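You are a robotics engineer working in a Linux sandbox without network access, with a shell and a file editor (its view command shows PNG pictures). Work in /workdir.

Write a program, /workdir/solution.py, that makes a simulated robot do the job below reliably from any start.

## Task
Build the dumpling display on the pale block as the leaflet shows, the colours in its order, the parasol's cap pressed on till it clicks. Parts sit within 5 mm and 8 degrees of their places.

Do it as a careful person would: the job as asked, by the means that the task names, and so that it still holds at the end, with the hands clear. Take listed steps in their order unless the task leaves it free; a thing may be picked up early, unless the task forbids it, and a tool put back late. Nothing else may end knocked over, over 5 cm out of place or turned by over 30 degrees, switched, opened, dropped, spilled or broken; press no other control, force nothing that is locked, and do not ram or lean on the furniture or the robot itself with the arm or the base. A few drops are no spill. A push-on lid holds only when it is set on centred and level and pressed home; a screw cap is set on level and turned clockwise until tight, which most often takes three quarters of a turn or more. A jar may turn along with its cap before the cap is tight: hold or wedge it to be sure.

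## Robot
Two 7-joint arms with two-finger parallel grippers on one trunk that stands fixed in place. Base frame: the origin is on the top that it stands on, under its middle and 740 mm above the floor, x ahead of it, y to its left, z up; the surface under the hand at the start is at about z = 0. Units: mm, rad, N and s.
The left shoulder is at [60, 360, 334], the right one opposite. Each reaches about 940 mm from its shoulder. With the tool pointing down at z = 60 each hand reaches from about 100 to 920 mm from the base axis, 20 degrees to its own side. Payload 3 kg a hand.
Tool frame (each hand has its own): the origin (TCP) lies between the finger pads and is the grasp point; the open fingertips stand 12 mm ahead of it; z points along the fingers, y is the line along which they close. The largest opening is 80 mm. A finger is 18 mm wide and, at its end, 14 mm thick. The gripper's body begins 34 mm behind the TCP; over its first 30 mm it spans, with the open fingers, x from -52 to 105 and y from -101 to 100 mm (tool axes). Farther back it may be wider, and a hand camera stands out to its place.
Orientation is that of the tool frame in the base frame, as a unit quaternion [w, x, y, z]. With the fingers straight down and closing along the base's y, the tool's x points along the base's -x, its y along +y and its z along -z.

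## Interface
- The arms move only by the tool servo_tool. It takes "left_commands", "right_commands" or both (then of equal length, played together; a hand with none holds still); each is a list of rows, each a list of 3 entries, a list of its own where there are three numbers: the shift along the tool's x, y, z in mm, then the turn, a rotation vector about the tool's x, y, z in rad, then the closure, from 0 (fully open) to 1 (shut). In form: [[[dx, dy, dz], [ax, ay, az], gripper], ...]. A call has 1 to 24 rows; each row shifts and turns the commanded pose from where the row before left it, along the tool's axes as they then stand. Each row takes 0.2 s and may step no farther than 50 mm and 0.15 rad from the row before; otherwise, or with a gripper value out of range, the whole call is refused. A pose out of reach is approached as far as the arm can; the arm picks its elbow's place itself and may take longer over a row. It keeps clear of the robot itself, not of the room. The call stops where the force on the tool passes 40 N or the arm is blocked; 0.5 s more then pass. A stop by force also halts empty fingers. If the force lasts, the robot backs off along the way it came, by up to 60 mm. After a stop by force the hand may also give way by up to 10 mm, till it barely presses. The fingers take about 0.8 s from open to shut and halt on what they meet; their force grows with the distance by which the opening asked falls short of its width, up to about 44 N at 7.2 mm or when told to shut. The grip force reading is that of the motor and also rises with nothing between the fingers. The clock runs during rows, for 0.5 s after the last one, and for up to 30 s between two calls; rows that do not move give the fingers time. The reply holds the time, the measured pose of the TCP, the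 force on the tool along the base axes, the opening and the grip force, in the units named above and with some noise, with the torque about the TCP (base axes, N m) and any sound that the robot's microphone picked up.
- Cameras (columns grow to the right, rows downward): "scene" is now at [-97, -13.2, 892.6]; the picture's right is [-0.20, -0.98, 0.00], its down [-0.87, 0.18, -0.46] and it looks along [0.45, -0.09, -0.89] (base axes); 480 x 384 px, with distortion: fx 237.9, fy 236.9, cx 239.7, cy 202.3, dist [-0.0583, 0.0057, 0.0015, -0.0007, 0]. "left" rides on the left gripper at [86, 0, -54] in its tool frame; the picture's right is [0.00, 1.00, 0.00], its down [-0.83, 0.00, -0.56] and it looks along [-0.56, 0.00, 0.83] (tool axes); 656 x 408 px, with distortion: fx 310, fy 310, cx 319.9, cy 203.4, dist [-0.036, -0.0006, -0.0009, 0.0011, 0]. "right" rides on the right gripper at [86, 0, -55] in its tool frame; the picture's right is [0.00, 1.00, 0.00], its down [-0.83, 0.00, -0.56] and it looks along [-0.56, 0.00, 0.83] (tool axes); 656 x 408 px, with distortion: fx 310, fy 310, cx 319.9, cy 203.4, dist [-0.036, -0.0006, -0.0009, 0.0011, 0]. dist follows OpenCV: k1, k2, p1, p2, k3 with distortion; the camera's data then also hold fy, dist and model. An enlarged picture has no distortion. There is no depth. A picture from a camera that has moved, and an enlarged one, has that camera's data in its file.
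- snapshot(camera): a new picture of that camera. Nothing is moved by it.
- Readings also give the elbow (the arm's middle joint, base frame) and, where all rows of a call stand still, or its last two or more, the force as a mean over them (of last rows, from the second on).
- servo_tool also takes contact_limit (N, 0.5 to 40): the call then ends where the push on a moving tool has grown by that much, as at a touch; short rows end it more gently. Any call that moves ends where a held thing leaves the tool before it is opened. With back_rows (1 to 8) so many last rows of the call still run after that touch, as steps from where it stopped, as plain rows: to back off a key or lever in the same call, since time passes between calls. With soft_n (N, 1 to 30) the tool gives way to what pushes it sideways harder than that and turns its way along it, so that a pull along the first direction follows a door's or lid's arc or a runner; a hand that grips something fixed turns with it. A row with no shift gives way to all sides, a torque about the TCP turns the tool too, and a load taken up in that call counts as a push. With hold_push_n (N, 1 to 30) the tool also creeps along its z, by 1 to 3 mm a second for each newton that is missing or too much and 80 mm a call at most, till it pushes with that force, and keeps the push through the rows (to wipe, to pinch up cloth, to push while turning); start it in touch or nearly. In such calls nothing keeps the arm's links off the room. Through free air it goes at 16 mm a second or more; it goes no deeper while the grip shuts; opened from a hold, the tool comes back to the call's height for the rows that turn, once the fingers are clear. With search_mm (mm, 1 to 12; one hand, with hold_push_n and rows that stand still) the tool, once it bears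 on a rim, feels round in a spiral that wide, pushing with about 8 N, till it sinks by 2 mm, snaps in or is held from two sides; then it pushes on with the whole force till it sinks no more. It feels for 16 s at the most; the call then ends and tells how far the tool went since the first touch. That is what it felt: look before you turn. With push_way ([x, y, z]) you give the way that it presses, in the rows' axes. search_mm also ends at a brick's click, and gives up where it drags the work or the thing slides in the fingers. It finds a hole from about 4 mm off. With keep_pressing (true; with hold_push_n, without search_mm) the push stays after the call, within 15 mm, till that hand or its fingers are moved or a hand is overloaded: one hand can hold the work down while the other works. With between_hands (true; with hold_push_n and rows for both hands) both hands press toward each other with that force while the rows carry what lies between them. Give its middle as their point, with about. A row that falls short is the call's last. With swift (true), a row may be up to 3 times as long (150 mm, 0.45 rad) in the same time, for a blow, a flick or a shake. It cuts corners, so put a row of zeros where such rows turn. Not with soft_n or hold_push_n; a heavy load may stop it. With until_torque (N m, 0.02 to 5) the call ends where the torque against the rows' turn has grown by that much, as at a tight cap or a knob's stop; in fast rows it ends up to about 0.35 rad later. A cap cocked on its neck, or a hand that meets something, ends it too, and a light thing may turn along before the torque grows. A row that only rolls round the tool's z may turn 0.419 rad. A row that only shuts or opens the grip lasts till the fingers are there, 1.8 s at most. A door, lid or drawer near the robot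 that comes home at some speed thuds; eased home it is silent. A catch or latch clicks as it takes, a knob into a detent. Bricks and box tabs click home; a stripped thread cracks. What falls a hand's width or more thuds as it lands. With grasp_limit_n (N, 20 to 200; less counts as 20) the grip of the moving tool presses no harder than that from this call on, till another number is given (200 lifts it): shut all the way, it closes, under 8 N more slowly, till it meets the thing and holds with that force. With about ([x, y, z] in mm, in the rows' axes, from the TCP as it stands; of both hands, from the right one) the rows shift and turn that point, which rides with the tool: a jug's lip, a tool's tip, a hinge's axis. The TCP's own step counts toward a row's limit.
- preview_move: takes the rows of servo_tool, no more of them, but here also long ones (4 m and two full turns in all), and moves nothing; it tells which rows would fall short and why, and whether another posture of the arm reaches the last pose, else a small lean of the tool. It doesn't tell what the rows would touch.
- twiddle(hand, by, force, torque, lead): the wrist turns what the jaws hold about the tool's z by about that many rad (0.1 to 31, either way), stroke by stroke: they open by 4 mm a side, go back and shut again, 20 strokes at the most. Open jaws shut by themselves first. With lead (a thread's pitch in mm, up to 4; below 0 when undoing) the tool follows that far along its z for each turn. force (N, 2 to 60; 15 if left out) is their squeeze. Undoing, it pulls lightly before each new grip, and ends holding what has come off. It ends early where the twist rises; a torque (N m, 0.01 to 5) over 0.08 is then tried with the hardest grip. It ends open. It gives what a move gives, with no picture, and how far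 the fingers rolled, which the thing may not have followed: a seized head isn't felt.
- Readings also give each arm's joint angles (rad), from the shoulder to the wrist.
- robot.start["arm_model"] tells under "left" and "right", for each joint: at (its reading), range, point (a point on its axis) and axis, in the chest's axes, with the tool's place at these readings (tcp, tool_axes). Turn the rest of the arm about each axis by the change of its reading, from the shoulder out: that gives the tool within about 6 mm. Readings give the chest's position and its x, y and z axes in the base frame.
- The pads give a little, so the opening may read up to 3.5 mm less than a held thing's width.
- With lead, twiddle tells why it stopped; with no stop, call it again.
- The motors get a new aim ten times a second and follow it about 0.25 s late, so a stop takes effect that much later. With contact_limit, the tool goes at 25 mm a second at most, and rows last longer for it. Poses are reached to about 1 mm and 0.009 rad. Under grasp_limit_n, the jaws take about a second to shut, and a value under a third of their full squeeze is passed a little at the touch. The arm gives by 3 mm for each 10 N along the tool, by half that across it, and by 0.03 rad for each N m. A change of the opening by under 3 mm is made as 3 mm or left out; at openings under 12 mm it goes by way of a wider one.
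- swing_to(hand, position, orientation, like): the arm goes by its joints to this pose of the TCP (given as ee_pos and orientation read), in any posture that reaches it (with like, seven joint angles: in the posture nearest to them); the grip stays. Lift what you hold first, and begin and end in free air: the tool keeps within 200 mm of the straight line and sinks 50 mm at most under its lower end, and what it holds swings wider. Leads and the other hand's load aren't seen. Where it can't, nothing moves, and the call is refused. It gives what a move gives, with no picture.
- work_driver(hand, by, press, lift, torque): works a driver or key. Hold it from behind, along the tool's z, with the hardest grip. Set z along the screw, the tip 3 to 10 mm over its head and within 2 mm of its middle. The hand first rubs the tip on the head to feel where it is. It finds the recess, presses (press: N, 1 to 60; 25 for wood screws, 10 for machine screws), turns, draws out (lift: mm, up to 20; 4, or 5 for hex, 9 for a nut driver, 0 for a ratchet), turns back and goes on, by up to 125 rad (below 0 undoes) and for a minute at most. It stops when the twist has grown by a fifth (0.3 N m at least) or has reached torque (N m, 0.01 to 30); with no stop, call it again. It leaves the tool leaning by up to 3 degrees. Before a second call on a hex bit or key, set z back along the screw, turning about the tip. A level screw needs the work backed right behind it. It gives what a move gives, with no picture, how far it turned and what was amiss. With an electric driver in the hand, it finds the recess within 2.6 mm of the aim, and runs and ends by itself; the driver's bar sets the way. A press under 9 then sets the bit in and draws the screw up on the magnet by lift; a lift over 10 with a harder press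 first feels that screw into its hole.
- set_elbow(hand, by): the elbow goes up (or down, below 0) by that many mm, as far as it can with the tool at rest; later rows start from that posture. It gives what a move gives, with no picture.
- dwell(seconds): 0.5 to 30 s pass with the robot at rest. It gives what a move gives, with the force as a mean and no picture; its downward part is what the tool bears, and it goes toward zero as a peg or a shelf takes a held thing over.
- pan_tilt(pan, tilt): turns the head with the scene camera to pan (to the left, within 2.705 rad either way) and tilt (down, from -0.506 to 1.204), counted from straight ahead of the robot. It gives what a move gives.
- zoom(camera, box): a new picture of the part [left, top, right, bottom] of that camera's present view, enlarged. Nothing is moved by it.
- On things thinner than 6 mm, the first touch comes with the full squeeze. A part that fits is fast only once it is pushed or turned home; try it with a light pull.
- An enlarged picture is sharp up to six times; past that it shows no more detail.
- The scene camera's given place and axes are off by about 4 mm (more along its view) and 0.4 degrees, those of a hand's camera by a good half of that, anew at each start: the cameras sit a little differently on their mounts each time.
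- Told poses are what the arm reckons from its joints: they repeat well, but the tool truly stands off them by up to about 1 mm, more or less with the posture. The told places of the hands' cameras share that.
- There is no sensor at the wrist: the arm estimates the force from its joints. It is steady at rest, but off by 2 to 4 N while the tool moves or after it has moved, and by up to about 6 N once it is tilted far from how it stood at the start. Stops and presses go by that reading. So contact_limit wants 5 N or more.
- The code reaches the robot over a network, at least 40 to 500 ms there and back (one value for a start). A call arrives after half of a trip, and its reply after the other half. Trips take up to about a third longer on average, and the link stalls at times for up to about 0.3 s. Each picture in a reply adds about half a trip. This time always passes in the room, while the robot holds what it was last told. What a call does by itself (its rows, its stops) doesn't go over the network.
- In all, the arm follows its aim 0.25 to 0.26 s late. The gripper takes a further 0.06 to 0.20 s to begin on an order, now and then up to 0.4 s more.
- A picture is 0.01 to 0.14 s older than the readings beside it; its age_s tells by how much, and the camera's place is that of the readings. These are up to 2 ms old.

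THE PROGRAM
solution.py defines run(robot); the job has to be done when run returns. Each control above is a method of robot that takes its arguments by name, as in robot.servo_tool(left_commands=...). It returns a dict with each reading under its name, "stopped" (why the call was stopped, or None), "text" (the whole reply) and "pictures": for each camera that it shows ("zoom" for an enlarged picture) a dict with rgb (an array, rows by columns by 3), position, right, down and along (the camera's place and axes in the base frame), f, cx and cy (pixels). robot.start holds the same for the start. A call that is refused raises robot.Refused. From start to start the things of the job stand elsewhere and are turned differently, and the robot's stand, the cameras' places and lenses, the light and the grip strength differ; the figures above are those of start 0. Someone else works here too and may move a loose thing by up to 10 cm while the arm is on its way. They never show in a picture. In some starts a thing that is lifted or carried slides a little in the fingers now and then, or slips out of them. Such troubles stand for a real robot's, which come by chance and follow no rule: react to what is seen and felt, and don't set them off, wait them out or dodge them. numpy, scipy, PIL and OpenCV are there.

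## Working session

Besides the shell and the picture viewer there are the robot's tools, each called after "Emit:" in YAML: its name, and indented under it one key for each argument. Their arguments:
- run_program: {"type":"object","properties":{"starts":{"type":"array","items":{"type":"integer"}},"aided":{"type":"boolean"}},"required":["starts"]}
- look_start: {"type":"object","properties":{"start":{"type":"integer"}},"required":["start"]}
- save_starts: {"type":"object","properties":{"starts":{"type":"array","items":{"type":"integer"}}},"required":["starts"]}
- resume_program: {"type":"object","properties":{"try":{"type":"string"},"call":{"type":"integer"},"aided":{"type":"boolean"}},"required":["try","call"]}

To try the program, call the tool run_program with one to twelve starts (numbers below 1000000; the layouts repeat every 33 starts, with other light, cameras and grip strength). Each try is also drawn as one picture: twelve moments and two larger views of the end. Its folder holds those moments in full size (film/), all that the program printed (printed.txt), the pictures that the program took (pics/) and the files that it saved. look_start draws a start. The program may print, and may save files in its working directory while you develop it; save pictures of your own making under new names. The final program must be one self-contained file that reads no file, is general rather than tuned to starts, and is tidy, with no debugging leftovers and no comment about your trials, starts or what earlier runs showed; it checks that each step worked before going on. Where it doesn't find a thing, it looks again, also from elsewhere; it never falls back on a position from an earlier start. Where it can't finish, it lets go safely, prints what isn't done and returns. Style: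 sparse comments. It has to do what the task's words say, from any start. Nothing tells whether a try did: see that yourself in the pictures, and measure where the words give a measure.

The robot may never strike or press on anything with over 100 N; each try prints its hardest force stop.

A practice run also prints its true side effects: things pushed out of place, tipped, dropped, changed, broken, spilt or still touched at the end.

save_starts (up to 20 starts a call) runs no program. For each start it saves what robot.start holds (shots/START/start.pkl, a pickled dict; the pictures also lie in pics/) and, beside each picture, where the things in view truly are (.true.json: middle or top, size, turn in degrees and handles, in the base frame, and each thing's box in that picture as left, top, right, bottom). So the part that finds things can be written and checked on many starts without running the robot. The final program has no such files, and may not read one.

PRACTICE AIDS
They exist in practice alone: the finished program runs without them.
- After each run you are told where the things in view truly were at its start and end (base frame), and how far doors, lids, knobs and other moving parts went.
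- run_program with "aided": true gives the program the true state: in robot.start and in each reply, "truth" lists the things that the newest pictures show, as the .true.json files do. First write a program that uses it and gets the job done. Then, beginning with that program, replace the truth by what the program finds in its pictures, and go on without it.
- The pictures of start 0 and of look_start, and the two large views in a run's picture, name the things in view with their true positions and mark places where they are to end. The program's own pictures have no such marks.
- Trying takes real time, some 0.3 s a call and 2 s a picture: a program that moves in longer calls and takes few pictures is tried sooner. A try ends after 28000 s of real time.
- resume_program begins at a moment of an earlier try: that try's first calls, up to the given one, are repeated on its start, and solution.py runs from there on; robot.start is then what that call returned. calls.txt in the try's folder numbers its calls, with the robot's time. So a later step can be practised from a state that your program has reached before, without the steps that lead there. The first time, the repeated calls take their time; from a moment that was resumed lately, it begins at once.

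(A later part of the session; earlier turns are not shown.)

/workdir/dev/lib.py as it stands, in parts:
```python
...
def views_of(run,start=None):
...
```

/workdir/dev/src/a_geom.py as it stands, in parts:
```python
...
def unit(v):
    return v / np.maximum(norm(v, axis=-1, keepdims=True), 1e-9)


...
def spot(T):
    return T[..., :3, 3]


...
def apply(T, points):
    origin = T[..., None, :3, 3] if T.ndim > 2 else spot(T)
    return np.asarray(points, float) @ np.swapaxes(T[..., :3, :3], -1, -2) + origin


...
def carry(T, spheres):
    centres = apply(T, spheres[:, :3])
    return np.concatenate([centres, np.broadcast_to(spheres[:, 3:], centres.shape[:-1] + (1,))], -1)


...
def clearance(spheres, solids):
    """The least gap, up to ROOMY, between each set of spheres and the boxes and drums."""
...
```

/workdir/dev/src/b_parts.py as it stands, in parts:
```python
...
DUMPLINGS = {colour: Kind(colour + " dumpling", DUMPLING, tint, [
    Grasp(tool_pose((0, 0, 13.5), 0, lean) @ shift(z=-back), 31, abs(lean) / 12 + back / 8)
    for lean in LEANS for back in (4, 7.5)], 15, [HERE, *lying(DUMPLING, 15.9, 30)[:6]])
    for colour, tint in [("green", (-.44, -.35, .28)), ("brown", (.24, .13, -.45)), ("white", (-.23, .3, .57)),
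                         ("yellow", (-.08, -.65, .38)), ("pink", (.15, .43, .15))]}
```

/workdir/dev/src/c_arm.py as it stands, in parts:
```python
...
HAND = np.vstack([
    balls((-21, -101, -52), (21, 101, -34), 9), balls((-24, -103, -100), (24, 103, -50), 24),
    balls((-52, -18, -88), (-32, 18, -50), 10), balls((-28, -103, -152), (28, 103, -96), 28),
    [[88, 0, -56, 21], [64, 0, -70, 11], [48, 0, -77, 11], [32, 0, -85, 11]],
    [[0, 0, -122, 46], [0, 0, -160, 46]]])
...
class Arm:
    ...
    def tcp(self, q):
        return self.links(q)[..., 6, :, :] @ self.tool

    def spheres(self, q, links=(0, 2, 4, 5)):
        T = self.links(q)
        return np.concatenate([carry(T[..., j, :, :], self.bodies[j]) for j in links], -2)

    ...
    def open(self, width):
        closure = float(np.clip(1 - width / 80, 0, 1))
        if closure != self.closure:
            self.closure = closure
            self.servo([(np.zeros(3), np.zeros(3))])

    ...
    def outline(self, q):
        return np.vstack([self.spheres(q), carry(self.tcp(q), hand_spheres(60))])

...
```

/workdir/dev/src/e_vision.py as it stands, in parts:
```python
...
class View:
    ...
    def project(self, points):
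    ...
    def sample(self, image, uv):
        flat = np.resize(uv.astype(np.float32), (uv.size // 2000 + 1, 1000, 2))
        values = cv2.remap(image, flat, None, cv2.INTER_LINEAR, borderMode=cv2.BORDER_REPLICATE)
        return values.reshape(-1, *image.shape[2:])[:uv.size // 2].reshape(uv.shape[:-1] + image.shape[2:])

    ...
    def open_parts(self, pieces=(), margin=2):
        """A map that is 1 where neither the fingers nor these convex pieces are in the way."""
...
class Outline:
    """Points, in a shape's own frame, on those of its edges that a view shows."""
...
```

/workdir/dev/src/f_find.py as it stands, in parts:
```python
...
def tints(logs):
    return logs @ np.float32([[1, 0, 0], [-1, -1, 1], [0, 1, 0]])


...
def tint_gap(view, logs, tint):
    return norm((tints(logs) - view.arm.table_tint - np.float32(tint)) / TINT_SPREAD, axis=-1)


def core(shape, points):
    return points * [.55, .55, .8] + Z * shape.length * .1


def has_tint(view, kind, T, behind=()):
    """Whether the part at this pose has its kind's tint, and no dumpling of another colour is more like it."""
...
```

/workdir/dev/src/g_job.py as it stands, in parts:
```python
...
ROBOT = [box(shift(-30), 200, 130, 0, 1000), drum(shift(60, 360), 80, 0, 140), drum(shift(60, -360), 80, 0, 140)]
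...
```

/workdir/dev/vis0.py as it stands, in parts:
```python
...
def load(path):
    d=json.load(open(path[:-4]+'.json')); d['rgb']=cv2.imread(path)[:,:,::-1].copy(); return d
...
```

```bash
cd /workdir; sed -n '130,526p' runs/016_start4/trace.txt | grep -v -e found -e fixtures | cut -c1-130 | head -230
```

```text
198 321s  take green dumpling right [ -0.    0.   17.5   0.  180.    0. ] at [298.8 341.2   3.9]
202 360s    fit green dumpling 0.80 d [ 1.7 -4.9  0.2] [0. 0. 0.]
203 363s    slide 9  off [0.2 0.1 0.5] F [-0.9, 0.6, 0.8] w 43.2 []
205 366s  took w 29.9 inhand [   0.1   -0.    18.    -0.3 -179.9   -0.4]
205 366s  give green dumpling stick
208 370s    held d [-0.  -1.  -0.1] [-0.1  0.4 -0. ]
208 370s    fit stick 0.85 d [ 3.  -0.9 -0.1] [ 0.5  0.4 -0.1]
209 372s    settled [ 0.2 -0.2  0.5]
210 375s    slide 8  off [-0.9 -0.   0.1] F [-1.4, 0.3, -0.2] w 29.9 []
213 377s    fit green dumpling 0.85 d [-2.2 -0.6 -0.6] [-1.1 -2.  -0. ]
213 377s INSTALL 7 brown dumpling
213 377s  take brown dumpling right [ -0.   0.  21.   0. 180.   0.] at [265.2 251.6   4. ]
216 383s    fit brown dumpling 0.81 d [3.6 0.5 0.1] [0. 0. 0.]
217 386s    slide 9  off [ 1.  -0.2 -0.1] F [-1.2, -0.3, 1.4] w 42.9 []
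219 389s  took w 30.2 inhand [  -1.     0.2   20.8    0.5 -179.9   -0. ]
219 389s  give brown dumpling stick
222 393s    held d [-0.  -1.1  0.3] [0.1 0.3 0. ]
222 393s    fit stick 0.77 d [ 1.8 -0.5  0. ] [0.6 0.2 0.1]
223 395s    settled [-0.2 -0.   0.6]
224 398s    slide 8  off [-0.2  0.6 -0.7] F [-0.3, -0.8, -0.4] w 30.2 []
227 400s    fit brown dumpling 0.84 d [-0.7 -0.8 -0.9] [-1.3 -0.1 -0. ]
227 400s INSTALL 8 white dumpling
228 405s  take white dumpling left [ -0.   0.  21.   0. 180.   0.] at [356.6 360.6   3.9]
232 412s    fit white dumpling 0.80 d [-0.4 -3.3 -0. ] [0. 0. 0.]
233 416s    slide 9  off [-0.1 -1.1 -0.5] F [2.3, 0.2, 3.9] w 42.9 []
235 419s  took w 30.2 inhand [ -1.   -0.2  20.7  -0.5 180.    0.5]
235 419s  give white dumpling stick
236 419s  give white dumpling None
238 421s    held d [0.4 0.3 0. ] [ 0.   0.6 -0. ]
239 422s    settled [-0.2 -0.5 -0.2]
240 424s    slide 8 STOP off [1.4 0.2 2.9] F [0.8, 0.9, 3.3] w 30.2 []
242 426s SURVEY 1
250 434s    fit white dumpling 0.36 d [-1.  12.7 -0.7] [ 1.  -0.3 -0. ]
251 434s    fit white dumpling 0.46 d [ -1.1 -14.9  -2.4] [-1.3 -0.2  0. ]
262 434s  take white dumpling left [   1.9    0.    20.7   -0.  -165.    -0. ] at [356.9 364.9   3.9]
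265 463s    fit white dumpling 0.85 d [-0.  -4.6 -0.1] [0. 0. 0.]
266 467s    slide 9  off [0.3 0.  0.4] F [0.4, 0.6, 2.3] w 42.9 []
268 470s  took w 29.9 inhand [ -3.3  -0.2  21.1  -0.3 164.9   0.5]
268 470s  give white dumpling stick
271 473s    held d [ 0.3 -0.6  0. ] [0.  0.9 0. ]
271 473s    fit stick 0.63 d [ 0.2 -0.5 -0.1] [-0.8  0.3  0. ]
272 475s    settled [-0.2  0.6 -0.2]
273 478s    slide 8  off [0.2 0.1 0.8] F [-0.3, 0.5, 1.4] w 29.9 []
276 480s    fit white dumpling 0.84 d [ 0.1 -0.3 -0.9] [ 0.3  0.8 -0. ]
276 480s INSTALL 9 yellow dumpling
276 480s  take yellow dumpling left [   1.9    0.    20.7   -0.  -165.    -0. ] at [274.8 390.1   4. ]
279 492s    fit yellow dumpling 0.87 d [-0.1 -0.  -0.1] [0. 0. 0.]
280 496s    slide 9  off [ 0.6 -0.1 -0.3] F [1.7, 1.3, 2.8] w 42.9 []
282 499s  took w 30.2 inhand [ -3.6   0.6  20.2   0.6 165.   -0.1]
282 499s  give yellow dumpling stick
283 499s  give yellow dumpling None
285 501s    held d [ 0.6 -0.2  0.1] [-0.1  0.6 -0.2]
286 503s    settled [-0.3 -0.6 -0.1]
287 504s    slide 8 STOP off [-0.6  0.2  2.7] F [-0.1, -0.2, 3.5] w 30.2 []
289 506s SURVEY 1
296 514s    fit yellow dumpling 0.37 d [-0.9 14.6 -1.4] [ 0.7 -1.1 -0. ]
297 514s    fit yellow dumpling 0.46 d [ -2.  -11.6  -1.7] [ 1.5  0.5 -0. ]
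307 514s  take yellow dumpling left [   1.     0.    17.4   -0.  -165.    -0. ] at [273.5 390.8   4. ]
311 548s    fit yellow dumpling 0.83 d [ 0.7  0.1 -0.1] [0. 0. 0.]
312 551s    slide 9  off [ 0.4 -0.3  0.3] F [-0.8, 0.6, 2.5] w 42.9 []
314 554s  took w 29.9 inhand [ -4.3   0.4  17.3  -0.1 164.6  -0. ]
314 554s  give yellow dumpling stick
315 554s  give yellow dumpling None
317 556s    held d [0.5 0.  0. ] [-0.1  0.7 -0.1]
318 558s    settled [-0.3 -0.5 -0.3]
319 560s    slide 8 STOP off [0.7 0.4 2.8] F [1.8, 1.7, 2.4] w 29.9 []
321 562s SURVEY 1
328 569s    fit yellow dumpling 0.37 d [-0.8 14.7 -1.2] [ 0.8 -1.3 -0. ]
329 569s    fit yellow dumpling 0.46 d [ -0.7 -12.   -1.8] [ 0.7 -1.  -0. ]
339 569s  take yellow dumpling right [ -1.    0.   17.4   0.  165.    0. ] at [273.5 390.9   4. ]
343 602s    fit yellow dumpling 0.85 d [ 3.6 -0.5 -0.2] [0. 0. 0.]
343 602s   !! take this is no yellow dumpling
343 602s SURVEY 1
350 609s    fit yellow dumpling 0.38 d [-0.9 14.7 -1.2] [ 0.8 -1.2 -0. ]
351 609s    fit yellow dumpling 0.46 d [ -1.6 -13.2  -1.9] [-1.3  0.2  0. ]
361 609s  take yellow dumpling right [   1.     0.    17.4   -0.  -165.    -0. ] at [273.4 390.9   4. ]
365 644s    fit yellow dumpling 0.85 d [2.  2.6 0.3] [0. 0. 0.]
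366 647s    slide 9  off [0.1 0.  0.2] F [-1.3, -0.6, 0.5] w 42.9 []
368 650s  took w 29.9 inhand [ -3.2   0.3  16.8   0.7 165.   -0.2]
368 650s  give yellow dumpling stick
371 654s    held d [ 0.6  0.2 -0. ] [-0.1  0.4 -0.1]
371 654s    fit stick 0.71 d [ 1.6  2.3 -0.1] [-0.9  0.5  0. ]
372 656s    settled [-0.7  0.3 -0.6]
373 658s    slide 8  off [0.4 0.5 0.3] F [-1.1, 0.1, -0.5] w 29.9 []
376 660s    fit yellow dumpling 0.84 d [ 0.2 -0.1 -0.1] [ 1.3 -1.3  0. ]
376 660s INSTALL 10 white dumpling
377 668s  take white dumpling left [ -0.   0.  21.   0. 180.   0.] at [414.5 384.7   3.9]
380 673s    fit white dumpling 0.81 d [-0.4 -4.3  0. ] [0. 0. 0.]
381 676s    slide 9  off [ 0.1 -0.2  0.5] F [0.2, 1.2, 2.7] w 42.6 []
383 679s  took w 29.9 inhand [  -0.2    0.6   21.5    0.5 -180.     0. ]
383 679s  give white dumpling stick
386 683s    held d [-0.5 -0.6 -0.2] [-0.   0.3  0. ]
386 683s    fit stick 0.77 d [-2.4 -0.6 -0. ] [-0.2 -2.4  0. ]
389 687s    settled [-0.8  0.2  0.4]
390 689s    slide 8  off [ 0.7 -0.2  0.5] F [-0.9, -0.7, 2.5] w 29.9 []
393 692s    fit white dumpling 0.84 d [-0.4 -0.2 -0.8] [-0.  -0.2 -0. ]
393 692s INSTALL 11 yellow dumpling
393 692s  take yellow dumpling left [ -0.   0.  21.   0. 180.   0.] at [388.8 437.8   4. ]
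396 697s    fit yellow dumpling 0.83 d [ 1.4 -0.3  0.1] [0. 0. 0.]
397 700s    slide 9  off [ 0.3  0.3 -0. ] F [1.4, 1.3, 2.8] w 42.9 []
399 704s  took w 30.2 inhand [  0.1  -0.5  21.1  -0.3 179.9   0.2]
399 704s  give yellow dumpling stick
402 708s    held d [-0.9 -0.3  0.4] [-0.   0.4 -0. ]
402 708s    fit stick 0.74 d [-2.7 -1.3 -0.2] [-0.7  0.5 -0.1]
403 710s    settled [-0.5 -0.  -0.3]
404 713s    slide 8  off [ 1.  -0.7 -0.2] F [1.3, 0.1, 1.9] w 30.2 []
407 715s    fit yellow dumpling 0.74 d [ 0.1 -0.3 -0.8] [ 0.6 -0.4  0. ]
407 715s INSTALL 12 pink dumpling
408 721s  take pink dumpling right [ -1.9   0.   20.7   0.  165.    0. ] at [217.2 366.2   4. ]
411 726s    fit pink dumpling 0.81 d [ 4.2  0.5 -0.2] [0. 0. 0.]
411 726s   !! take this is no pink dumpling
411 726s SURVEY 1
419 734s    fit pink dumpling 0.39 d [-2.9 10.5 -1.1] [-1.1  0.3  0. ]
420 734s    fit pink dumpling 0.23 d [-3.6 -8.5 -1. ] [-0.3 -0.4  0. ]
427 734s  take pink dumpling right [   3.8    0.    20.    -0.  -150.    -0. ] at [217.2 366.5   4. ]
431 762s    fit pink dumpling 0.93 d [0.5 0.9 0.2] [0. 0. 0.]
432 766s    slide 9  off [ 0.5 -0.7  1. ] F [-2.6, 2.2, 2.0] w 43.2 []
434 769s  took w 30.2 inhand [ -6.7   0.6  20.5   0.3 149.8  -0.5]
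434 769s  give pink dumpling stick
437 772s    held d [-0.1 -1.4 -1. ] [ 0.2 -0.   0.2]
437 772s    fit stick 0.76 d [-0.4  0.9  0. ] [ 0.2 -0.2 -0.1]
438 774s    settled [-0.4 -0.6  0.5]
439 777s    slide 8  off [0.5 0.2 0. ] F [-1.0, 0.6, 1.7] w 30.2 []
442 779s    fit pink dumpling 0.84 d [0.1 0.7 0.4] [ 0.2  0.7 -0. ]
442 779s INSTALL 13 green dumpling
442 779s  take green dumpling right [ -0.    0.   17.5   0.  180.    0. ] at [241.3 309.4   4. ]
444 783s SURVEY 1
450 787s    fit green dumpling 0.37 d [-3.5  9.4 -1.1] [-1.2 -0.4  0. ]
451 787s    fit green dumpling 0.29 d [ 2.6 -6.8 -0.6] [-0.7 -0.3  0. ]
457 787s  take green dumpling right [ -0.   0.  21.   0. 180.   0.] at [241.3 309.3   4. ]
460 810s SURVEY 1
466 813s    fit green dumpling 0.41 d [-3.4  9.5 -1.1] [-1.1 -0.4  0. ]
467 813s    fit green dumpling 0.28 d [ 3.3 -4.1 -0.4] [ 0.   0.2 -0. ]
473 813s  take green dumpling left [   1.9    0.    20.7   -0.  -165.    -0. ] at [241.4 309.3   4. ]
476 837s SURVEY 1
482 842s    fit green dumpling 0.40 d [-4.5 10.3 -1.3] [ 0.6  0.7 -0. ]
483 842s    fit green dumpling 0.31 d [ 2.9 -4.5 -0.5] [ 0.5  0.6 -0. ]
489 842s  take green dumpling left [   1.     0.    17.4   -0.  -165.    -0. ] at [241.4 308.9   4. ]
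492 865s SURVEY 1
498 869s    fit green dumpling 0.37 d [-3.3  9.3 -1. ] [-1.  -0.6  0. ]
499 869s    fit green dumpling 0.28 d [ 3.4 -4.3 -0.6] [ 0.3 -0.2  0. ]
505 869s  take green dumpling right [ -1.    0.   17.4   0.  165.    0. ] at [241.4 309.1   4. ]
509 894s    fit green dumpling 0.81 d [ 3.8  1.1 -0.1] [0. 0. 0.]
510 898s    slide 9  off [ 0.1 -0.5 -0.2] F [-1.2, 0.3, 1.2] w 42.9 []
512 901s  took w 29.9 inhand [   3.3   -0.3   17.     0.  -165.1    0.5]
512 901s  give green dumpling stick
515 904s    held d [-0.4 -0.9  0.1] [-0.   0.2  0.1]
515 904s    fit stick 0.75 d [ 0.4 -1.  -0.1] [ 1.7 -0.1 -0. ]
517 907s    settled [-0.1  0.4 -0.3]
518 910s    slide 8  off [ 0.2  0.  -0.1] F [-1.2, 0.0, 0.2] w 29.9 []
521 912s    fit green dumpling 0.82 d [-0.2 -0.1 -0.6] [-1.4 -0.7  0. ]
521 912s INSTALL 14 pink dumpling
522 916s  take pink dumpling left [ -0.   0.  21.   0. 180.   0.] at [436.8 323.3   4. ]
525 922s    fit pink dumpling 0.80 d [ 0.6  0.5 -0.1] [0. 0. 0.]
525 922s   !! take this is no pink dumpling
525 922s SURVEY 1
532 929s    fit pink dumpling 0.37 d [-1.2 16.9 -1.9] [-0.2  1.3  0. ]
533 929s    fit pink dumpling 0.44 d [  0.1 -10.   -1.4] [ 1.2 -0.2  0. ]
538 929s  take pink dumpling left [   1.9    0.    20.7   -0.  -165.    -0. ] at [437.1 323.3   4. ]
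542 951s    fit pink dumpling 0.85 d [-0.2  0.  -0.2] [0. 0. 0.]
542 951s   !! take this is no pink dumpling
542 951s SURVEY 1
549 958s    fit pink dumpling 0.37 d [-1.6 16.8 -1.8] [-0.6  1.4 -0. ]
550 958s    fit pink dumpling 0.46 d [  0.1 -10.   -1.4] [ 1.3 -0.   0. ]
555 958s  take pink dumpling left [ -1.9   0.   20.7   0.  165.    0. ] at [436.7 323.3   4. ]
559 980s    fit pink dumpling 0.80 d [ 1.5 -0.4  0.1] [0. 0. 0.]
559 980s   !! take this is no pink dumpling
559 980s SURVEY 1
566 987s    fit pink dumpling 0.40 d [ 0.3 16.  -1.6] [-1.8 -0.8 -0.1]
567 987s    fit pink dumpling 0.44 d [  0.1 -10.   -1.4] [ 1.3 -0.1  0. ]
572 987s  take pink dumpling left [   3.8    0.    20.    -0.  -150.    -0. ] at [436.8 323.2   4. ]
576 1011s    fit pink dumpling 0.90 d [ 0.   0.  -0.2] [0. 0. 0.]
577 1014s    slide 9  off [-0.4  0.2  0.3] F [-0.2, 0.5, 2.9] w 42.9 []
579 1017s  took w 29.9 inhand [ -6.6  -0.1  19.8   0.  150.    0.2]
579 1017s  give pink dumpling stick
582 1022s    held d [0.3 0.2 0.9] [-0.1  0.4 -0. ]
582 1022s    fit stick 0.76 d [-0.1 -0.3 -0. ] [-0.7 -0.1  0.1]
583 1023s    settled [ 0.5 -0.5 -0.2]
584 1026s    slide 8  off [-0.3  0.4 -0.4] F [1.5, 1.0, 2.9] w 29.9 []
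587 1028s    fit pink dumpling 0.82 d [-0.1  0.6 -1.5] [ 0.4 -0.3  0. ]
587 1028s INSTALL 15 green dumpling
587 1028s  take green dumpling left [ -0.    0.   17.5   0.  180.    0. ] at [331.8 413.9   4. ]
589 1033s    fit green dumpling 0.76 d [0.6 0.5 0. ] [0. 0. 0.]
590 1037s    slide 9  off [ 0.2  0.8 -0. ] F [0.9, 1.3, 3.1] w 42.9 []
592 1039s  took w 29.9 inhand [   0.8    0.5   17.7    0.  -179.7   -0.5]
592 1039s  give green dumpling stick
593 1039s  give green dumpling None
595 1041s    held d [-0.4 -0.1 -0.3] [ 0.1  0.6 -0. ]
597 1044s    settled [-0.1 -0.4  0.5]
598 1045s    slide 8 STOP off [-0.6  0.1  3.2] F [0.3, 0.9, 1.8] w 29.9 []
600 1048s SURVEY 1
607 1054s    fit green dumpling 0.39 d [ 0.2 17.8 -2.2] [-0.5 -1.3 -0. ]
608 1054s    fit green dumpling 0.45 d [-1.6 -9.5 -1.2] [0.1 0.8 0. ]
611 1054s  take green dumpling left [ -0.   0.  21.   0. 180.   0.] at [330.8 413.1   4. ]
615 1073s    fit green dumpling 0.74 d [ 0.5  0.4 -0.1] [0. 0. 0.]
616 1076s    slide 9  off [-0.7  0.1  0.2] F [-0.1, 0.8, 1.3] w 43.5 []
618 1080s  took w 29.9 inhand [ -0.2  -0.2  21.2  -0.  179.8   0. ]
618 1080s  give green dumpling stick
619 1080s  give green dumpling None
621 1082s    held d [ 0.   0.8 -0.2] [ 0.1  0.4 -0. ]
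622 1083s    settled [-0.2 -0.   0.2]
623 1085s    slide 8 STOP off [-0.3 -0.5  3.2] F [1.6, -0.9, 3.3] w 29.9 []
625 1087s SURVEY 1
632 1093s    fit green dumpling 0.25 d [-0.1 17.9 -1.9] [ 0.2 -0.3  0. ]
633 1093s    fit green dumpling 0.46 d [-1.5 -9.5 -1.1] [-0.   0.8  0. ]
636 1093s  take green dumpling left [   1.     0.    17.4   -0.  -165.    -0. ] at [330.6 412.3   4. ]
640 1114s    fit green dumpling 0.85 d [-0.1  0.1 -0.1] [0. 0. 0.]
641 1117s    slide 9  off [-0.7 -0.1  0.6] F [1.9, 0.4, 0.4] w 42.9 []
643 1120s  took w 29.9 inhand [ -3.5  -0.8  17.5   0.1 164.7   0.4]
643 1120s  give green dumpling stick
644 1120s  give green dumpling None
646 1122s    held d [ 0.8  1.4 -0.2] [0.1 0.7 0.2]
648 1125s    settled [ 0.5 -0.3  0.5]
649 1126s    slide 8 STOP off [ 0.7 -0.   2.9] F [0.2, 0.6, 1.7] w 29.9 []
651 1129s SURVEY 1
658 1136s    fit green dumpling 0.28 d [-1.7 17.2 -1.6] [ 0.  -0.1  0. ]
659 1136s    fit green dumpling 0.48 d [-1.6 -9.6 -1.1] [0.2 0.8 0. ]
662 1136s  take green dumpling left [   1.9    0.    20.7   -0.  -165.    -0. ] at [330.8 412.2   4. ]
666 1157s    fit green dumpling 0.85 d [ 0.2 -0.2 -0.1] [0. 0. 0.]
667 1160s    slide 9  off [0.9 0.5 0.1] F [0.2, 0.1, 2.8] w 43.2 []
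669 1164s  took w 29.9 inhand [ -3.9   0.9  20.6  -0.1 164.8  -0.3]
669 1164s  give green dumpling stick
670 1164s  give green dumpling None
672 1166s    held d [ 0.7 -0.2  0. ] [0.  0.7 0. ]
673 1168s    settled [0.4 0.1 0.6]
674 1169s    slide 8 STOP off [ 0.2 -0.2  3. ] F [1.2, -0.5, 0.4] w 29.9 []
676 1172s SURVEY 1
683 1179s    fit green dumpling 0.27 d [ 2.2 14.8 -1.5] [-0.6 -0.1 -0. ]
684 1179s    fit green dumpling 0.48 d [-1.7 -9.6 -1.1] [0.2 0.8 0. ]
687 1179s  take green dumpling left [ -1.    0.   17.4   0.  165.    0. ] at [330.4 412.4   4. ]
```

```bash
cd /workdir; cat > /tmp/s1.py <<'EOF'
import sys; sys.path.insert(0,'/workdir')
from dev.lib import *
get,V,arms,log=views_of(16)
st=None
import collections
tt=collections.defaultdict(list)
for i,(n,k,r,t) in enumerate(log):
    tt[n+('!' if isinstance(r,str) else '')].append(t)
    if n=='swing_to':
        a=arms[k['hand']]; q0=np.array(st[k['hand']+'_joint angles']); q1=np.array(k['like'])
        q=np.linspace(q0,q1,30); P=spot(a.tcp(q)); bulge=norm(P-np.linspace(P[0],P[-1],30),axis=1).max(); sink=min(P[0,2],P[-1,2])-P[:,2].min()
        if isinstance(r,str): print(i+1,'REF',k['hand'][0],q0.round(1),'->',q1.round(2),P[0].round(),P[-1].round(),round(bulge),round(sink),round(t,1))
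        else:
            d=np.abs(np.array(r[k['hand']+'_joint angles'])-q1).max()
            if d>.05: print(i+1,'diff',k['hand'][0],q1.round(2),np.array(r[k['hand']+'_joint angles']).round(2))
    if not isinstance(r,str) and 'left_ee_pos' in r: st=r
for n,t in tt.items(): print(n,len(t),round(sum(t)),round(np.mean(t),2))
print(arms['left'].low,arms['left'].high)
EOF
python3 - < /tmp/s1.py
```

```text
13 diff l [ 0.81 -0.04 -0.01  2.64 -0.    0.53  0.1 ] [ 0.86 -0.04 -0.06  2.65 -0.    0.53  0.1 ]
21 diff r [ 0.83 -0.01 -0.01  2.62 -0.    0.54  0.12] [ 0.88 -0.02 -0.06  2.62 -0.    0.53  0.12]
48 REF l [ 0.7  0.4  0.6  1.8 -0.1  0.8 -0.7] -> [ 0.99  0.92  0.37  1.51 -0.24  0.56 -0.52] [ 282. -279.  260.] [ 245. -366.   70.] 17 0 0.2
71 diff r [ 0.93  0.07 -0.    2.39  0.    0.7   0.93] [ 0.8   0.07  0.13  2.39 -0.01  0.69  0.94]
86 diff r [ 0.85 -0.04  0.    2.53  0.01  0.66  0.85] [ 0.8  -0.05  0.06  2.53  0.01  0.65  0.86]
132 diff l [ 0.84 -0.07 -0.    2.32 -0.06  1.15 -0.18] [ 0.77 -0.07  0.08  2.33 -0.06  1.16 -0.18]
133 diff l [ 0.84  0.01 -0.    2.37 -0.06  1.02 -0.17] [ 0.76  0.01  0.08  2.38 -0.06  1.02 -0.17]
142 REF r [ 0.2 -0.1  0.2  1.9 -0.1  1.8  0.3] -> [ 0.77  0.91  0.65  1.57 -0.66  0.89  0.88] [ 485. -215.  450.] [241. 309.  80.] 128 0 0.8
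171 REF l [-0.3  0.2 -0.1  2.8 -2.3 -0.4 -2.7] -> [ 0.95  0.02  0.03  2.39 -0.36  0.82 -1.13] [298. 335.  81.] [358. -20. 208.] 168 2 1.6
200 diff r [ 0.33 -0.04  0.04  1.43 -0.07  2.08 -0.  ] [ 0.25 -0.04  0.13  1.42 -0.07  2.08 -0.01]
206 diff r [ 0.84 -0.1  -0.01  2.41  0.01  0.84 -1.27] [ 0.78 -0.11  0.05  2.41  0.02  0.84 -1.27]
207 diff r [ 0.85 -0.07 -0.    2.52  0.01  0.69 -1.25] [ 0.78 -0.07  0.07  2.52  0.02  0.69 -1.25]
231 diff l [-0.47  0.32  0.59  2.52  2.67 -0.4  -1.04] [-0.52  0.32  0.65  2.53  2.62 -0.4  -0.98]
236 REF l [-0.5  0.3  0.7  2.5  2.6 -0.4 -0.9] -> [ 0.71 -0.21  0.    2.66  0.03  0.71 -2.18] [356. 357.  80.] [365.  91. 207.] 149 0 1.3
283 REF l [-0.8  0.2  0.1  2.8 -2.4 -0.3 -2.7] -> [ 0.58 -0.77  0.06  2.84 -0.46  0.99 -1.78] [274. 391.  80.] [357. 216. 320.] 155 0 2.1
315 REF l [-0.4  0.2 -0.3  2.8 -2.4 -0.4 -2.9] -> [ 0.67 -0.78 -0.02  2.85 -0.51  1.   -1.78] [275. 392.  77.] [354. 210. 320.] 156 0 2.1
341 diff r [ 0.33 -0.06  0.05  1.46 -0.01  2.04 -0.23] [ 0.28 -0.06  0.1   1.46 -0.    2.04 -0.24]
345 diff r [ 0.33 -0.06  0.06  1.46 -0.01  2.04 -0.23] [ 0.43 -0.07 -0.04  1.46 -0.01  2.04 -0.22]
364 diff r [ 0.97  1.    0.42  1.35 -0.43  0.62 -3.23] [ 0.94  1.02  0.46  1.35 -0.48  0.63 -3.21]
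370 diff r [ 0.86 -0.03  0.06  2.57  0.1   0.34 -3.34] [ 0.77 -0.03  0.16  2.57  0.12  0.34 -3.36]
384 diff l [ 0.87 -0.07 -0.02  2.35 -0.    0.87 -0.98] [ 0.77 -0.06  0.08  2.35  0.01  0.88 -0.99]
385 diff l [ 0.9   0.01  0.    2.41 -0.    0.74 -0.93] [ 0.79  0.01  0.11  2.41 -0.    0.74 -0.92]
395 diff l [-0.24  0.03  0.    2.91 -0.    0.2  -0.49] [-0.12  0.03 -0.11  2.91  0.02  0.2  -0.51]
400 diff l [ 0.95 -0.01 -0.01  2.29 -0.05  0.86  0.19] [ 0.49 -0.01  0.45  2.29 -0.04  0.85  0.18]
429 diff r [ 0.19 -0.02  0.19  1.4   0.02  2.11  0.39] [ 0.13 -0.01  0.26  1.4   0.02  2.12  0.39]
444 REF r [0.8 0.3 0.  1.9 0.4 1.4 0.7] -> [ 0.82  0.89  0.59  1.57 -0.6   0.87  1.37] [370.  94. 258.] [241. 309.  76.] 42 0 0.2
459 diff r [ 0.28 -0.11  0.11  1.85 -0.12  1.76  0.4 ] [ 0.21 -0.11  0.18  1.85 -0.12  1.77  0.39]
460 REF r [ 0.2 -0.1  0.2  1.8 -0.1  1.8  0.4] -> [ 0.82  0.88  0.59  1.58 -0.59  0.87  1.37] [ 485. -213.  450.] [241. 309.  80.] 128 0 0.3
476 REF l [ 0.2 -0.8 -0.   3.  -1.1  1.1 -1.4] -> [ 0.05  0.2  -0.28  2.83 -2.44 -0.39 -3.01] [378. 447. 320.] [242. 311.  80.] 123 0 0.3
492 REF l [ 0.1 -0.8  0.   3.  -1.1  1.1 -1.5] -> [ 0.01  0.21 -0.24  2.83 -2.43 -0.37 -3.02] [377. 452. 320.] [242. 310.  76.] 123 0 0.3
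514 diff r [ 0.86  0.03  0.02  2.42  0.4   0.65 -1.52] [ 0.78  0.03  0.1   2.42  0.39  0.65 -1.52]
557 diff l [ 0.1  -0.14  0.03  2.25  0.41  1.31 -0.51] [ 0.17 -0.14 -0.03  2.25  0.4   1.31 -0.5 ]
558 diff l [ 0.17  0.16  0.12  2.72  1.49  0.04 -1.72] [ 0.25  0.16  0.05  2.72  1.49  0.05 -1.71]
581 diff l [ 0.79 -0.03  0.02  2.5   0.82  0.67  1.19] [ 0.71 -0.03  0.1   2.5   0.82  0.68  1.2 ]
588 diff l [-0.8   0.31  0.77  2.6   2.52 -0.37 -1.04] [-0.85  0.32  0.83  2.62  2.46 -0.38 -0.98]
593 REF l [-0.9  0.3  0.8  2.6  2.4 -0.4 -0.9] -> [ 0.48 -0.38  0.18  2.55  0.5   0.81 -2.3 ] [332. 414.  77.] [391.  55. 320.] 169 0 1.3
594 diff l [-0.58  0.37  0.57  2.6   2.41 -0.3  -0.9 ] [-0.62  0.38  0.62  2.62  2.34 -0.31 -0.83]
602 diff l [-0.64 -0.54  0.57  2.72  1.41  0.63 -0.05] [-0.59 -0.53  0.53  2.72  1.39  0.6  -0.04]
619 REF l [-0.9  0.3  0.9  2.6  2.5 -0.4 -1. ] -> [ 0.48 -0.38  0.19  2.56  0.51  0.81 -2.31] [331. 413.  80.] [390.  55. 320.] 169 0 1.1
620 diff l [-0.63  0.36  0.62  2.61  2.4  -0.31 -0.9 ] [-0.69  0.37  0.7   2.63  2.31 -0.32 -0.8 ]
627 diff l [-0.71 -0.57  0.63  2.71  1.43  0.67 -0.05] [-0.65 -0.55  0.58  2.72  1.41  0.64 -0.05]
644 REF l [-1.1  0.2  0.4  2.7 -2.3 -0.2 -2.3] -> [ 0.48 -0.29  0.17  2.45 -0.46  0.99 -1.15] [330. 413.  77.] [451. 136. 320.] 165 0 2.3
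670 REF l [-1.1  0.2  0.4  2.8 -2.2 -0.2 -2.3] -> [ 0.48 -0.28  0.16  2.43 -0.42  1.02 -0.99] [329. 412.  80.] [454. 142. 320.] 169 0 2.1
690 diff l [-1.37  0.24  0.73  2.78 -2.37 -0.11  1.19] [-1.43  0.25  0.77  2.8  -2.3  -0.1   1.1 ]
695 REF l [-1.4  0.2  0.7  2.8 -2.2 -0.1  1. ] -> [ 0.88 -0.09  0.05  2.49  0.04  0.47 -0.16] [331. 412.  77.] [368. -51. 253.] 168 0 2.3
696 diff l [-1.36  0.39  0.69  2.75 -2.4  -0.    1.16] [-1.39  0.4   0.71  2.76 -2.35  0.01  1.1 ]
721 REF l [-1.2 -0.   0.7  2.8 -2.3 -0.3  1.3] -> [ 0.95  0.03  0.02  2.49  0.01  0.35 -0.09] [332. 388. 131.] [353. -71. 207.] 156 0 1.6
722 REF l [-1.2 -0.   0.7  2.8 -2.3 -0.3  1.3] -> [-0.7  -0.52  0.59  2.69  0.32  0.51  0.72] [332. 388. 131.] [504. 433. 320.] 104 0 1.5
724 diff l [ 0.52  0.4   0.31  2.6  -1.91 -0.11  0.88] [ 0.47  0.4   0.36  2.61 -1.88 -0.09  0.84]
servo_tool 249 622 2.5
swing_to 148 478 3.23
snapshot 69 85 1.24
zoom 252 560 2.22
swing_to! 17 21 1.25
[-2.86 -1.73 -2.86  0.1  -2.86 -0.58 -3.65] [2.86 1.73 2.86 3.04 2.86 3.12 2.08]
```

```bash
cd /workdir; cat > /tmp/s2.py <<'EOF'
import sys; sys.path.insert(0,'/workdir')
from dev.lib import *
rows=[]
for run in (16,):
  get,V,arms,log=views_of(run)
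  print([list(r['pictures']) for n,k,r,t in log if n=='servo_tool'][:3])
  st=None
  for i,(n,k,r,t) in enumerate(log):
    if n=='swing_to':
        a=arms[k['hand']]; on='left' if k['hand']=='right' else 'right'; o=arms[on]; qo=np.array(st[on+'_joint angles'])
        q0=np.array(st[k['hand']+'_joint angles']); q1=np.array(k['like'])
        def gaps(q):
            O=o.outline(qo); own=a.spheres(q,(0,)); H=carry(a.tcp(q),HAND); out=[]
            def g(A,B): return (cdist(A[:,:3],B[:,:3])-A[:,3:]-B[:,3]).min()
            F=a.spheres(q,(4,5)); U=a.spheres(q,(2,))
            return [g(H,O),g(F,O),g(H,own),g(F,own),g(H,U),clearance(H[None],ROBOT[:1])[0],clearance(np.vstack([F,U])[None],ROBOT[:1])[0], g(H,a.spheres(q,(4,)))]
        Q=np.linspace(q0,q1,25); G=np.array([gaps(q) for q in Q]); P=spot(a.tcp(Q))
        d=unit(P[-1]-P[0]); s=np.clip((P-P[0])@d,0,norm(P[-1]-P[0])); off=norm(P-P[0]-s[:,None]*d,axis=1).max()
        rows.append((isinstance(r,str),i+1,round(t,1),G[-1],G.min(0),off,np.abs(q1-q0).max()))
    if not isinstance(r,str) and 'left_ee_pos' in r: st=r
print('H-oth F-oth H-own F-own H-upper H-mast L-mast H-fore')
for r in rows:
    if r[0]: print('REF',r[1:3],r[3].round(),r[4].round(),round(r[5]),round(r[6],1))
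ok=[r for r in rows if not r[0]]
for c in range(7):
    print(c,[(r[1],int(r[3][c])) for r in sorted(ok,key=lambda r:r[3][c])[:6]],[(r[1],int(r[4][c])) for r in sorted(ok,key=lambda r:r[4][c])[:6]])
print(sorted([(round(r[5]),round(r[6],1)) for r in ok])[-8:], sorted([(round(r[6],1)) for r in ok])[-8:])
EOF
python3 - < /tmp/s2.py
cat > /tmp/s3.py <<'EOF'
import sys; sys.path.insert(0,'/workdir')
from dev.lib import *
get,V,arms,log=views_of(16)
states,fits=pickle.load(open('runs/016_start4/states.pkl','rb'))
s=states[max(states)]
for a,x in zip(arms.values(),s['arms']): a.mount,a.table_tint=x[:2]
ims=[]
for c,name,T0,T,sup in fits:
    if 'dump' in name and sup>.7:
        v=get(c)
        if v.eye[2]>350: continue
        k=DUMPLINGS[name.split()[0]]
        line=Outline(v,k.shape,T,v.open_parts()); logs=np.median(v.sample(v.logs,v.project(apply(T,core(k.shape,line.points[line.outer])))),0)
        ok=has_tint(v,k,T)
        print(c,name[:6],v.arm.side[0],round(T[2,3]),np.exp(logs).round(),(tints(logs)-v.arm.table_tint).round(2),k.tint,ok,{n[:2]:round(float(tint_gap(v,logs,r.tint)),1) for n,r in DUMPLINGS.items()})
        if not ok: ims.append(cv2.resize(v.rgb[:,:,::-1],(328,204)))
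cv2.imwrite('/tmp/o.png',np.vstack([np.hstack((ims+[ims[0]*0]*8)[i:i+4]) for i in (0,4)]))
EOF
python3 - < /tmp/s3.py
```

```text
[[], [], []]
H-oth F-oth H-own F-own H-upper H-mast L-mast H-fore
REF (48, 0.2) [ 43.  38. 587. 302. 383.  30.  19.  -2.] [ 43.  35. 485. 285. 383.  30.  19.  -2.] 15 0.5
REF (142, 0.8) [ 42.  40. 534. 294. 378.  30.  30.  -2.] [ 42.  40. 348. 292. 284.  30.  30.  -2.] 125 1.0
REF (171, 1.6) [263. 231. 323. 239. 335.  30.  30.  -2.] [263. 231.  76. 108. 178.  30.  30.  -2.] 167 2.0
REF (236, 1.3) [370. 329. 259. 182. 291.  30.  30.  -2.] [370. 329. 134. 128. 204.  30.  30.  -2.] 148 2.6
REF (283, 2.1) [392. 379. 167. 105. 223.  30.  30.  -2.] [392. 379.  53.  74. 169.  30.  30.  -2.] 155 1.9
REF (315, 2.1) [389. 380. 163. 106. 224.  30.  30.  -2.] [389. 380.  63.  81. 175.  30.  30.  -2.] 153 1.9
REF (444, 0.2) [ 47.  38. 532. 295. 363.  30.  30.  -2.] [ 47.  38. 417. 292. 351.  30.  30.  -2.] 41 1.0
REF (460, 0.3) [ 46.  37. 531. 295. 363.  30.  30.  -2.] [ 46.  37. 348. 292. 287.  30.  30.  -2.] 124 1.0
REF (476, 0.3) [510. 574.  42.  82. 159.  30.  30.  -2.] [510. 494.  42.  43. 159.  30.  30.  -2.] 120 1.6
REF (492, 0.3) [510. 573.  42.  83. 160.  30.  30.  -2.] [510. 497.  42.  45. 160.  30.  30.  -2.] 119 1.6
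REF (593, 1.3) [298. 314. 277. 197. 303.  30.  30.  -2.] [298. 314. 118. 107. 196.  30.  30.  -2.] 169 1.9
REF (619, 1.1) [298. 314. 277. 195. 302.  30.  30.  -2.] [298. 314. 116. 106. 194.  30.  30.  -2.] 169 2.0
REF (644, 2.3) [320. 270. 283. 209. 305.  30.  30.  -2.] [320. 270. 109. 105. 200.  30.  30.  -2.] 163 1.8
REF (670, 2.1) [325. 273. 287. 219. 312.  30.  30.  -2.] [325. 273. 108. 103. 198.  30.  30.  -2.] 167 1.8
REF (695, 2.3) [232. 249. 333. 220. 364.  30.  30.  -2.] [232. 249. 108.  74. 199.  30.  30.  -2.] 157 2.3
REF (721, 1.6) [210. 223. 341. 220. 373.  30.  30.  -2.] [210. 223.  78.  70. 175.  30.  30.  -2.] 156 2.3
REF (722, 1.5) [619. 457. 246. 149. 300.  30.  30.  -2.] [582. 457.  78.  58. 175.  30.  30.  -2.] 72 2.6
0 [(430, 34), (364, 52), (410, 65), (369, 69), (201, 78), (47, 83)] [(430, 34), (435, 36), (364, 52), (369, 54), (414, 64), (410, 65)]
1 [(410, 31), (508, 38), (364, 42), (342, 42), (201, 46), (369, 56)] [(414, 30), (410, 31), (508, 38), (369, 39), (513, 42), (364, 42)]
2 [(278, 53), (310, 62), (316, 65), (284, 66), (172, 75), (720, 76)] [(284, 53), (278, 53), (323, 60), (310, 62), (316, 63), (291, 63)]
3 [(475, 43), (179, 44), (291, 44), (734, 46), (491, 46), (323, 46)] [(475, 43), (478, 44), (179, 44), (180, 44), (291, 44), (292, 45)]
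4 [(278, 169), (310, 174), (720, 175), (166, 178), (284, 187), (316, 187)] [(284, 169), (278, 169), (323, 173), (291, 173), (310, 174), (316, 174)]
5 [(723, 22), (724, 22), (733, 24), (726, 24), (4, 30), (6, 30)] [(726, 20), (724, 20), (723, 22), (734, 23), (733, 24), (4, 30)]
6 [(201, 18), (342, 20), (508, 27), (364, 28), (4, 30), (6, 30)] [(201, 18), (342, 20), (206, 22), (345, 23), (508, 27), (364, 28)]
[(149, np.float64(1.8)), (151, np.float64(1.7)), (153, np.float64(1.4)), (157, np.float64(1.2)), (157, np.float64(1.2)), (157, np.float64(2.2)), (159, np.float64(1.5)), (160, np.float64(1.5))] [np.float64(2.0), np.float64(2.0), np.float64(2.0), np.float64(2.1), np.float64(2.2), np.float64(2.3), np.float64(2.5), np.float64(3.4)]
113 green  r 4 [82. 86. 34.] [-0.32 -0.58 -0.43] (-0.44, -0.35, 0.28) True {'gr': 2.1, 'br': 4.3, 'wh': 4.3, 'ye': 2.5, 'pi': 5.1}
124 green  r 67 [84. 88. 34.] [-0.32 -0.6  -0.41] (-0.44, -0.35, 0.28) True {'gr': 2.1, 'br': 4.4, 'wh': 4.4, 'ye': 2.4, 'pi': 5.2}
128 brown  l 4 [146.  79.  56.] [ 0.34  0.05 -0.53] (0.24, 0.13, -0.45) True {'gr': 5.2, 'br': 0.7, 'wh': 4.4, 'ye': 4.3, 'pi': 2.5}
139 brown  l 66 [109.  60.  43.] [ 0.31  0.05 -0.79] (0.24, 0.13, -0.45) True {'gr': 5.4, 'br': 1.0, 'wh': 4.8, 'ye': 4.6, 'pi': 3.0}
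167 green  l 4 [172. 200.  80.] [-0.44 -0.53  0.41] (-0.44, -0.35, 0.28) True {'gr': 0.8, 'br': 5.2, 'wh': 3.5, 'ye': 2.2, 'pi': 5.2}
202 green  r 4 [58. 62. 23.] [-0.33 -0.65 -0.76] (-0.44, -0.35, 0.28) True {'gr': 2.9, 'br': 4.7, 'wh': 5.1, 'ye': 3.2, 'pi': 5.7}
213 green  r 67 [84. 85. 36.] [-0.29 -0.53 -0.44] (-0.44, -0.35, 0.28) True {'gr': 2.1, 'br': 4.1, 'wh': 4.2, 'ye': 2.4, 'pi': 4.9}
216 brown  r 4 [118.  65.  41.] [ 0.33 -0.12 -0.72] (0.24, 0.13, -0.45) True {'gr': 5.3, 'br': 1.3, 'wh': 4.9, 'ye': 4.2, 'pi': 3.3}
227 brown  r 67 [80. 42. 28.] [ 0.38 -0.07 -1.15] (0.24, 0.13, -0.45) True {'gr': 6.1, 'br': 2.1, 'wh': 5.8, 'ye': 5.2, 'pi': 4.1}
232 white  l 4 [169. 147. 120.] [-0.14  0.18  0.1 ] (-0.23, 0.3, 0.57) True {'gr': 2.8, 'br': 2.6, 'wh': 1.4, 'ye': 3.4, 'pi': 2.0}
265 white  l 4 [228. 207. 180.] [-0.19  0.25  0.44] (-0.23, 0.3, 0.57) True {'gr': 2.8, 'br': 3.4, 'wh': 0.4, 'ye': 3.7, 'pi': 2.3}
276 white  l 94 [171. 151. 128.] [-0.16  0.22  0.12] (-0.23, 0.3, 0.57) True {'gr': 2.8, 'br': 2.8, 'wh': 1.2, 'ye': 3.6, 'pi': 2.0}
279 yellow l 4 [238. 179.  38.] [-0.   -1.16  0.3 ] (-0.08, -0.65, 0.38) True {'gr': 4.1, 'br': 5.7, 'wh': 6.0, 'ye': 2.1, 'pi': 6.4}
311 yellow l 4 [256. 199.  56.] [-0.03 -0.89  0.4 ] (-0.08, -0.65, 0.38) True {'gr': 3.2, 'br': 4.9, 'wh': 4.9, 'ye': 1.0, 'pi': 5.4}
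343 yellow r 4 [112.  74.  14.] [ 0.14 -1.33 -0.58] (-0.08, -0.65, 0.38) False {'gr': 5.6, 'br': 5.9, 'wh': 7.5, 'ye': 3.9, 'pi': 7.3}
365 yellow r 4 [216. 160.  33.] [ 0.03 -1.22  0.19] (-0.08, -0.65, 0.38) True {'gr': 4.5, 'br': 5.8, 'wh': 6.4, 'ye': 2.4, 'pi': 6.6}
376 yellow r 95 [181. 135.  30.] [ 0.03 -1.17  0.02] (-0.08, -0.65, 0.38) True {'gr': 4.3, 'br': 5.5, 'wh': 6.2, 'ye': 2.3, 'pi': 6.4}
380 white  l 4 [191. 170. 145.] [-0.16  0.23  0.24] (-0.23, 0.3, 0.57) True {'gr': 2.8, 'br': 3.0, 'wh': 0.9, 'ye': 3.6, 'pi': 2.0}
393 white  l 94 [179. 160. 134.] [-0.17  0.21  0.18] (-0.23, 0.3, 0.57) True {'gr': 2.8, 'br': 2.9, 'wh': 1.1, 'ye': 3.5, 'pi': 2.1}
396 yellow l 4 [207. 157.  35.] [-0.   -1.12  0.16] (-0.08, -0.65, 0.38) True {'gr': 4.0, 'br': 5.4, 'wh': 5.9, 'ye': 2.0, 'pi': 6.3}
407 yellow l 94 [151. 105.  24.] [ 0.07 -1.11 -0.23] (-0.08, -0.65, 0.38) True {'gr': 4.5, 'br': 5.1, 'wh': 6.2, 'ye': 2.6, 'pi': 6.2}
411 pink d r 4 [107.  54.  47.] [ 0.4   0.2  -0.89] (0.15, 0.43, 0.15) False {'gr': 6.2, 'br': 1.5, 'wh': 5.2, 'ye': 5.5, 'pi': 3.1}
431 pink d r 4 [214. 127. 134.] [ 0.25  0.39 -0.04] (0.15, 0.43, 0.15) True {'gr': 5.1, 'br': 1.5, 'wh': 3.2, 'ye': 4.7, 'pi': 0.8}
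442 pink d r 122 [181. 102. 107.] [ 0.3   0.39 -0.26] (0.15, 0.43, 0.15) False {'gr': 5.4, 'br': 1.2, 'wh': 3.8, 'ye': 5.0, 'pi': 1.4}
509 green  r 4 [84. 89. 31.] [-0.33 -0.72 -0.4 ] (-0.44, -0.35, 0.28) True {'gr': 2.3, 'br': 4.8, 'wh': 4.8, 'ye': 2.4, 'pi': 5.6}
521 green  r 121 [69. 70. 27.] [-0.3  -0.62 -0.63] (-0.44, -0.35, 0.28) True {'gr': 2.7, 'br': 4.4, 'wh': 4.8, 'ye': 2.8, 'pi': 5.3}
525 pink d l 4 [178.  98.  99.] [ 0.31  0.4  -0.31] (0.15, 0.43, 0.15) False {'gr': 5.6, 'br': 1.2, 'wh': 3.9, 'ye': 5.1, 'pi': 1.5}
542 pink d l 4 [228. 122. 108.] [ 0.34  0.27 -0.09] (0.15, 0.43, 0.15) False {'gr': 5.3, 'br': 1.2, 'wh': 3.7, 'ye': 4.6, 'pi': 1.4}
559 pink d l 4 [158.  89.  94.] [ 0.29  0.44 -0.4 ] (0.15, 0.43, 0.15) False {'gr': 5.6, 'br': 1.3, 'wh': 4.0, 'ye': 5.3, 'pi': 1.6}
576 pink d l 4 [257. 148. 149.] [0.27 0.4  0.1 ] (0.15, 0.43, 0.15) True {'gr': 5.2, 'br': 1.8, 'wh': 3.2, 'ye': 4.7, 'pi': 0.7}
587 pink d l 120 [145.  82.  82.] [ 0.28  0.39 -0.48] (0.15, 0.43, 0.15) False {'gr': 5.5, 'br': 1.1, 'wh': 4.0, 'ye': 5.2, 'pi': 1.8}
589 green  l 4 [78. 88. 34.] [-0.39 -0.57 -0.42] (-0.44, -0.35, 0.28) True {'gr': 2.0, 'br': 4.7, 'wh': 4.4, 'ye': 2.7, 'pi': 5.3}
615 green  l 4 [86. 96. 37.] [-0.4  -0.57 -0.33] (-0.44, -0.35, 0.28) True {'gr': 1.8, 'br': 4.7, 'wh': 4.3, 'ye': 2.6, 'pi': 5.3}
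640 green  l 4 [174. 204.  80.] [-0.44 -0.55  0.43] (-0.44, -0.35, 0.28) True {'gr': 0.9, 'br': 5.3, 'wh': 3.6, 'ye': 2.2, 'pi': 5.3}
666 green  l 4 [174. 203.  80.] [-0.44 -0.55  0.42] (-0.44, -0.35, 0.28) True {'gr': 0.9, 'br': 5.3, 'wh': 3.6, 'ye': 2.1, 'pi': 5.3}
691 green  l 4 [ 92. 107.  45.] [-0.43 -0.48 -0.22] (-0.44, -0.35, 0.28) True {'gr': 1.3, 'br': 4.7, 'wh': 3.9, 'ye': 2.6, 'pi': 5.1}
716 green  l 4 [104. 124.  50.] [-0.46 -0.52 -0.07] (-0.44, -0.35, 0.28) True {'gr': 1.1, 'br': 5.0, 'wh': 3.9, 'ye': 2.6, 'pi': 5.3}
```

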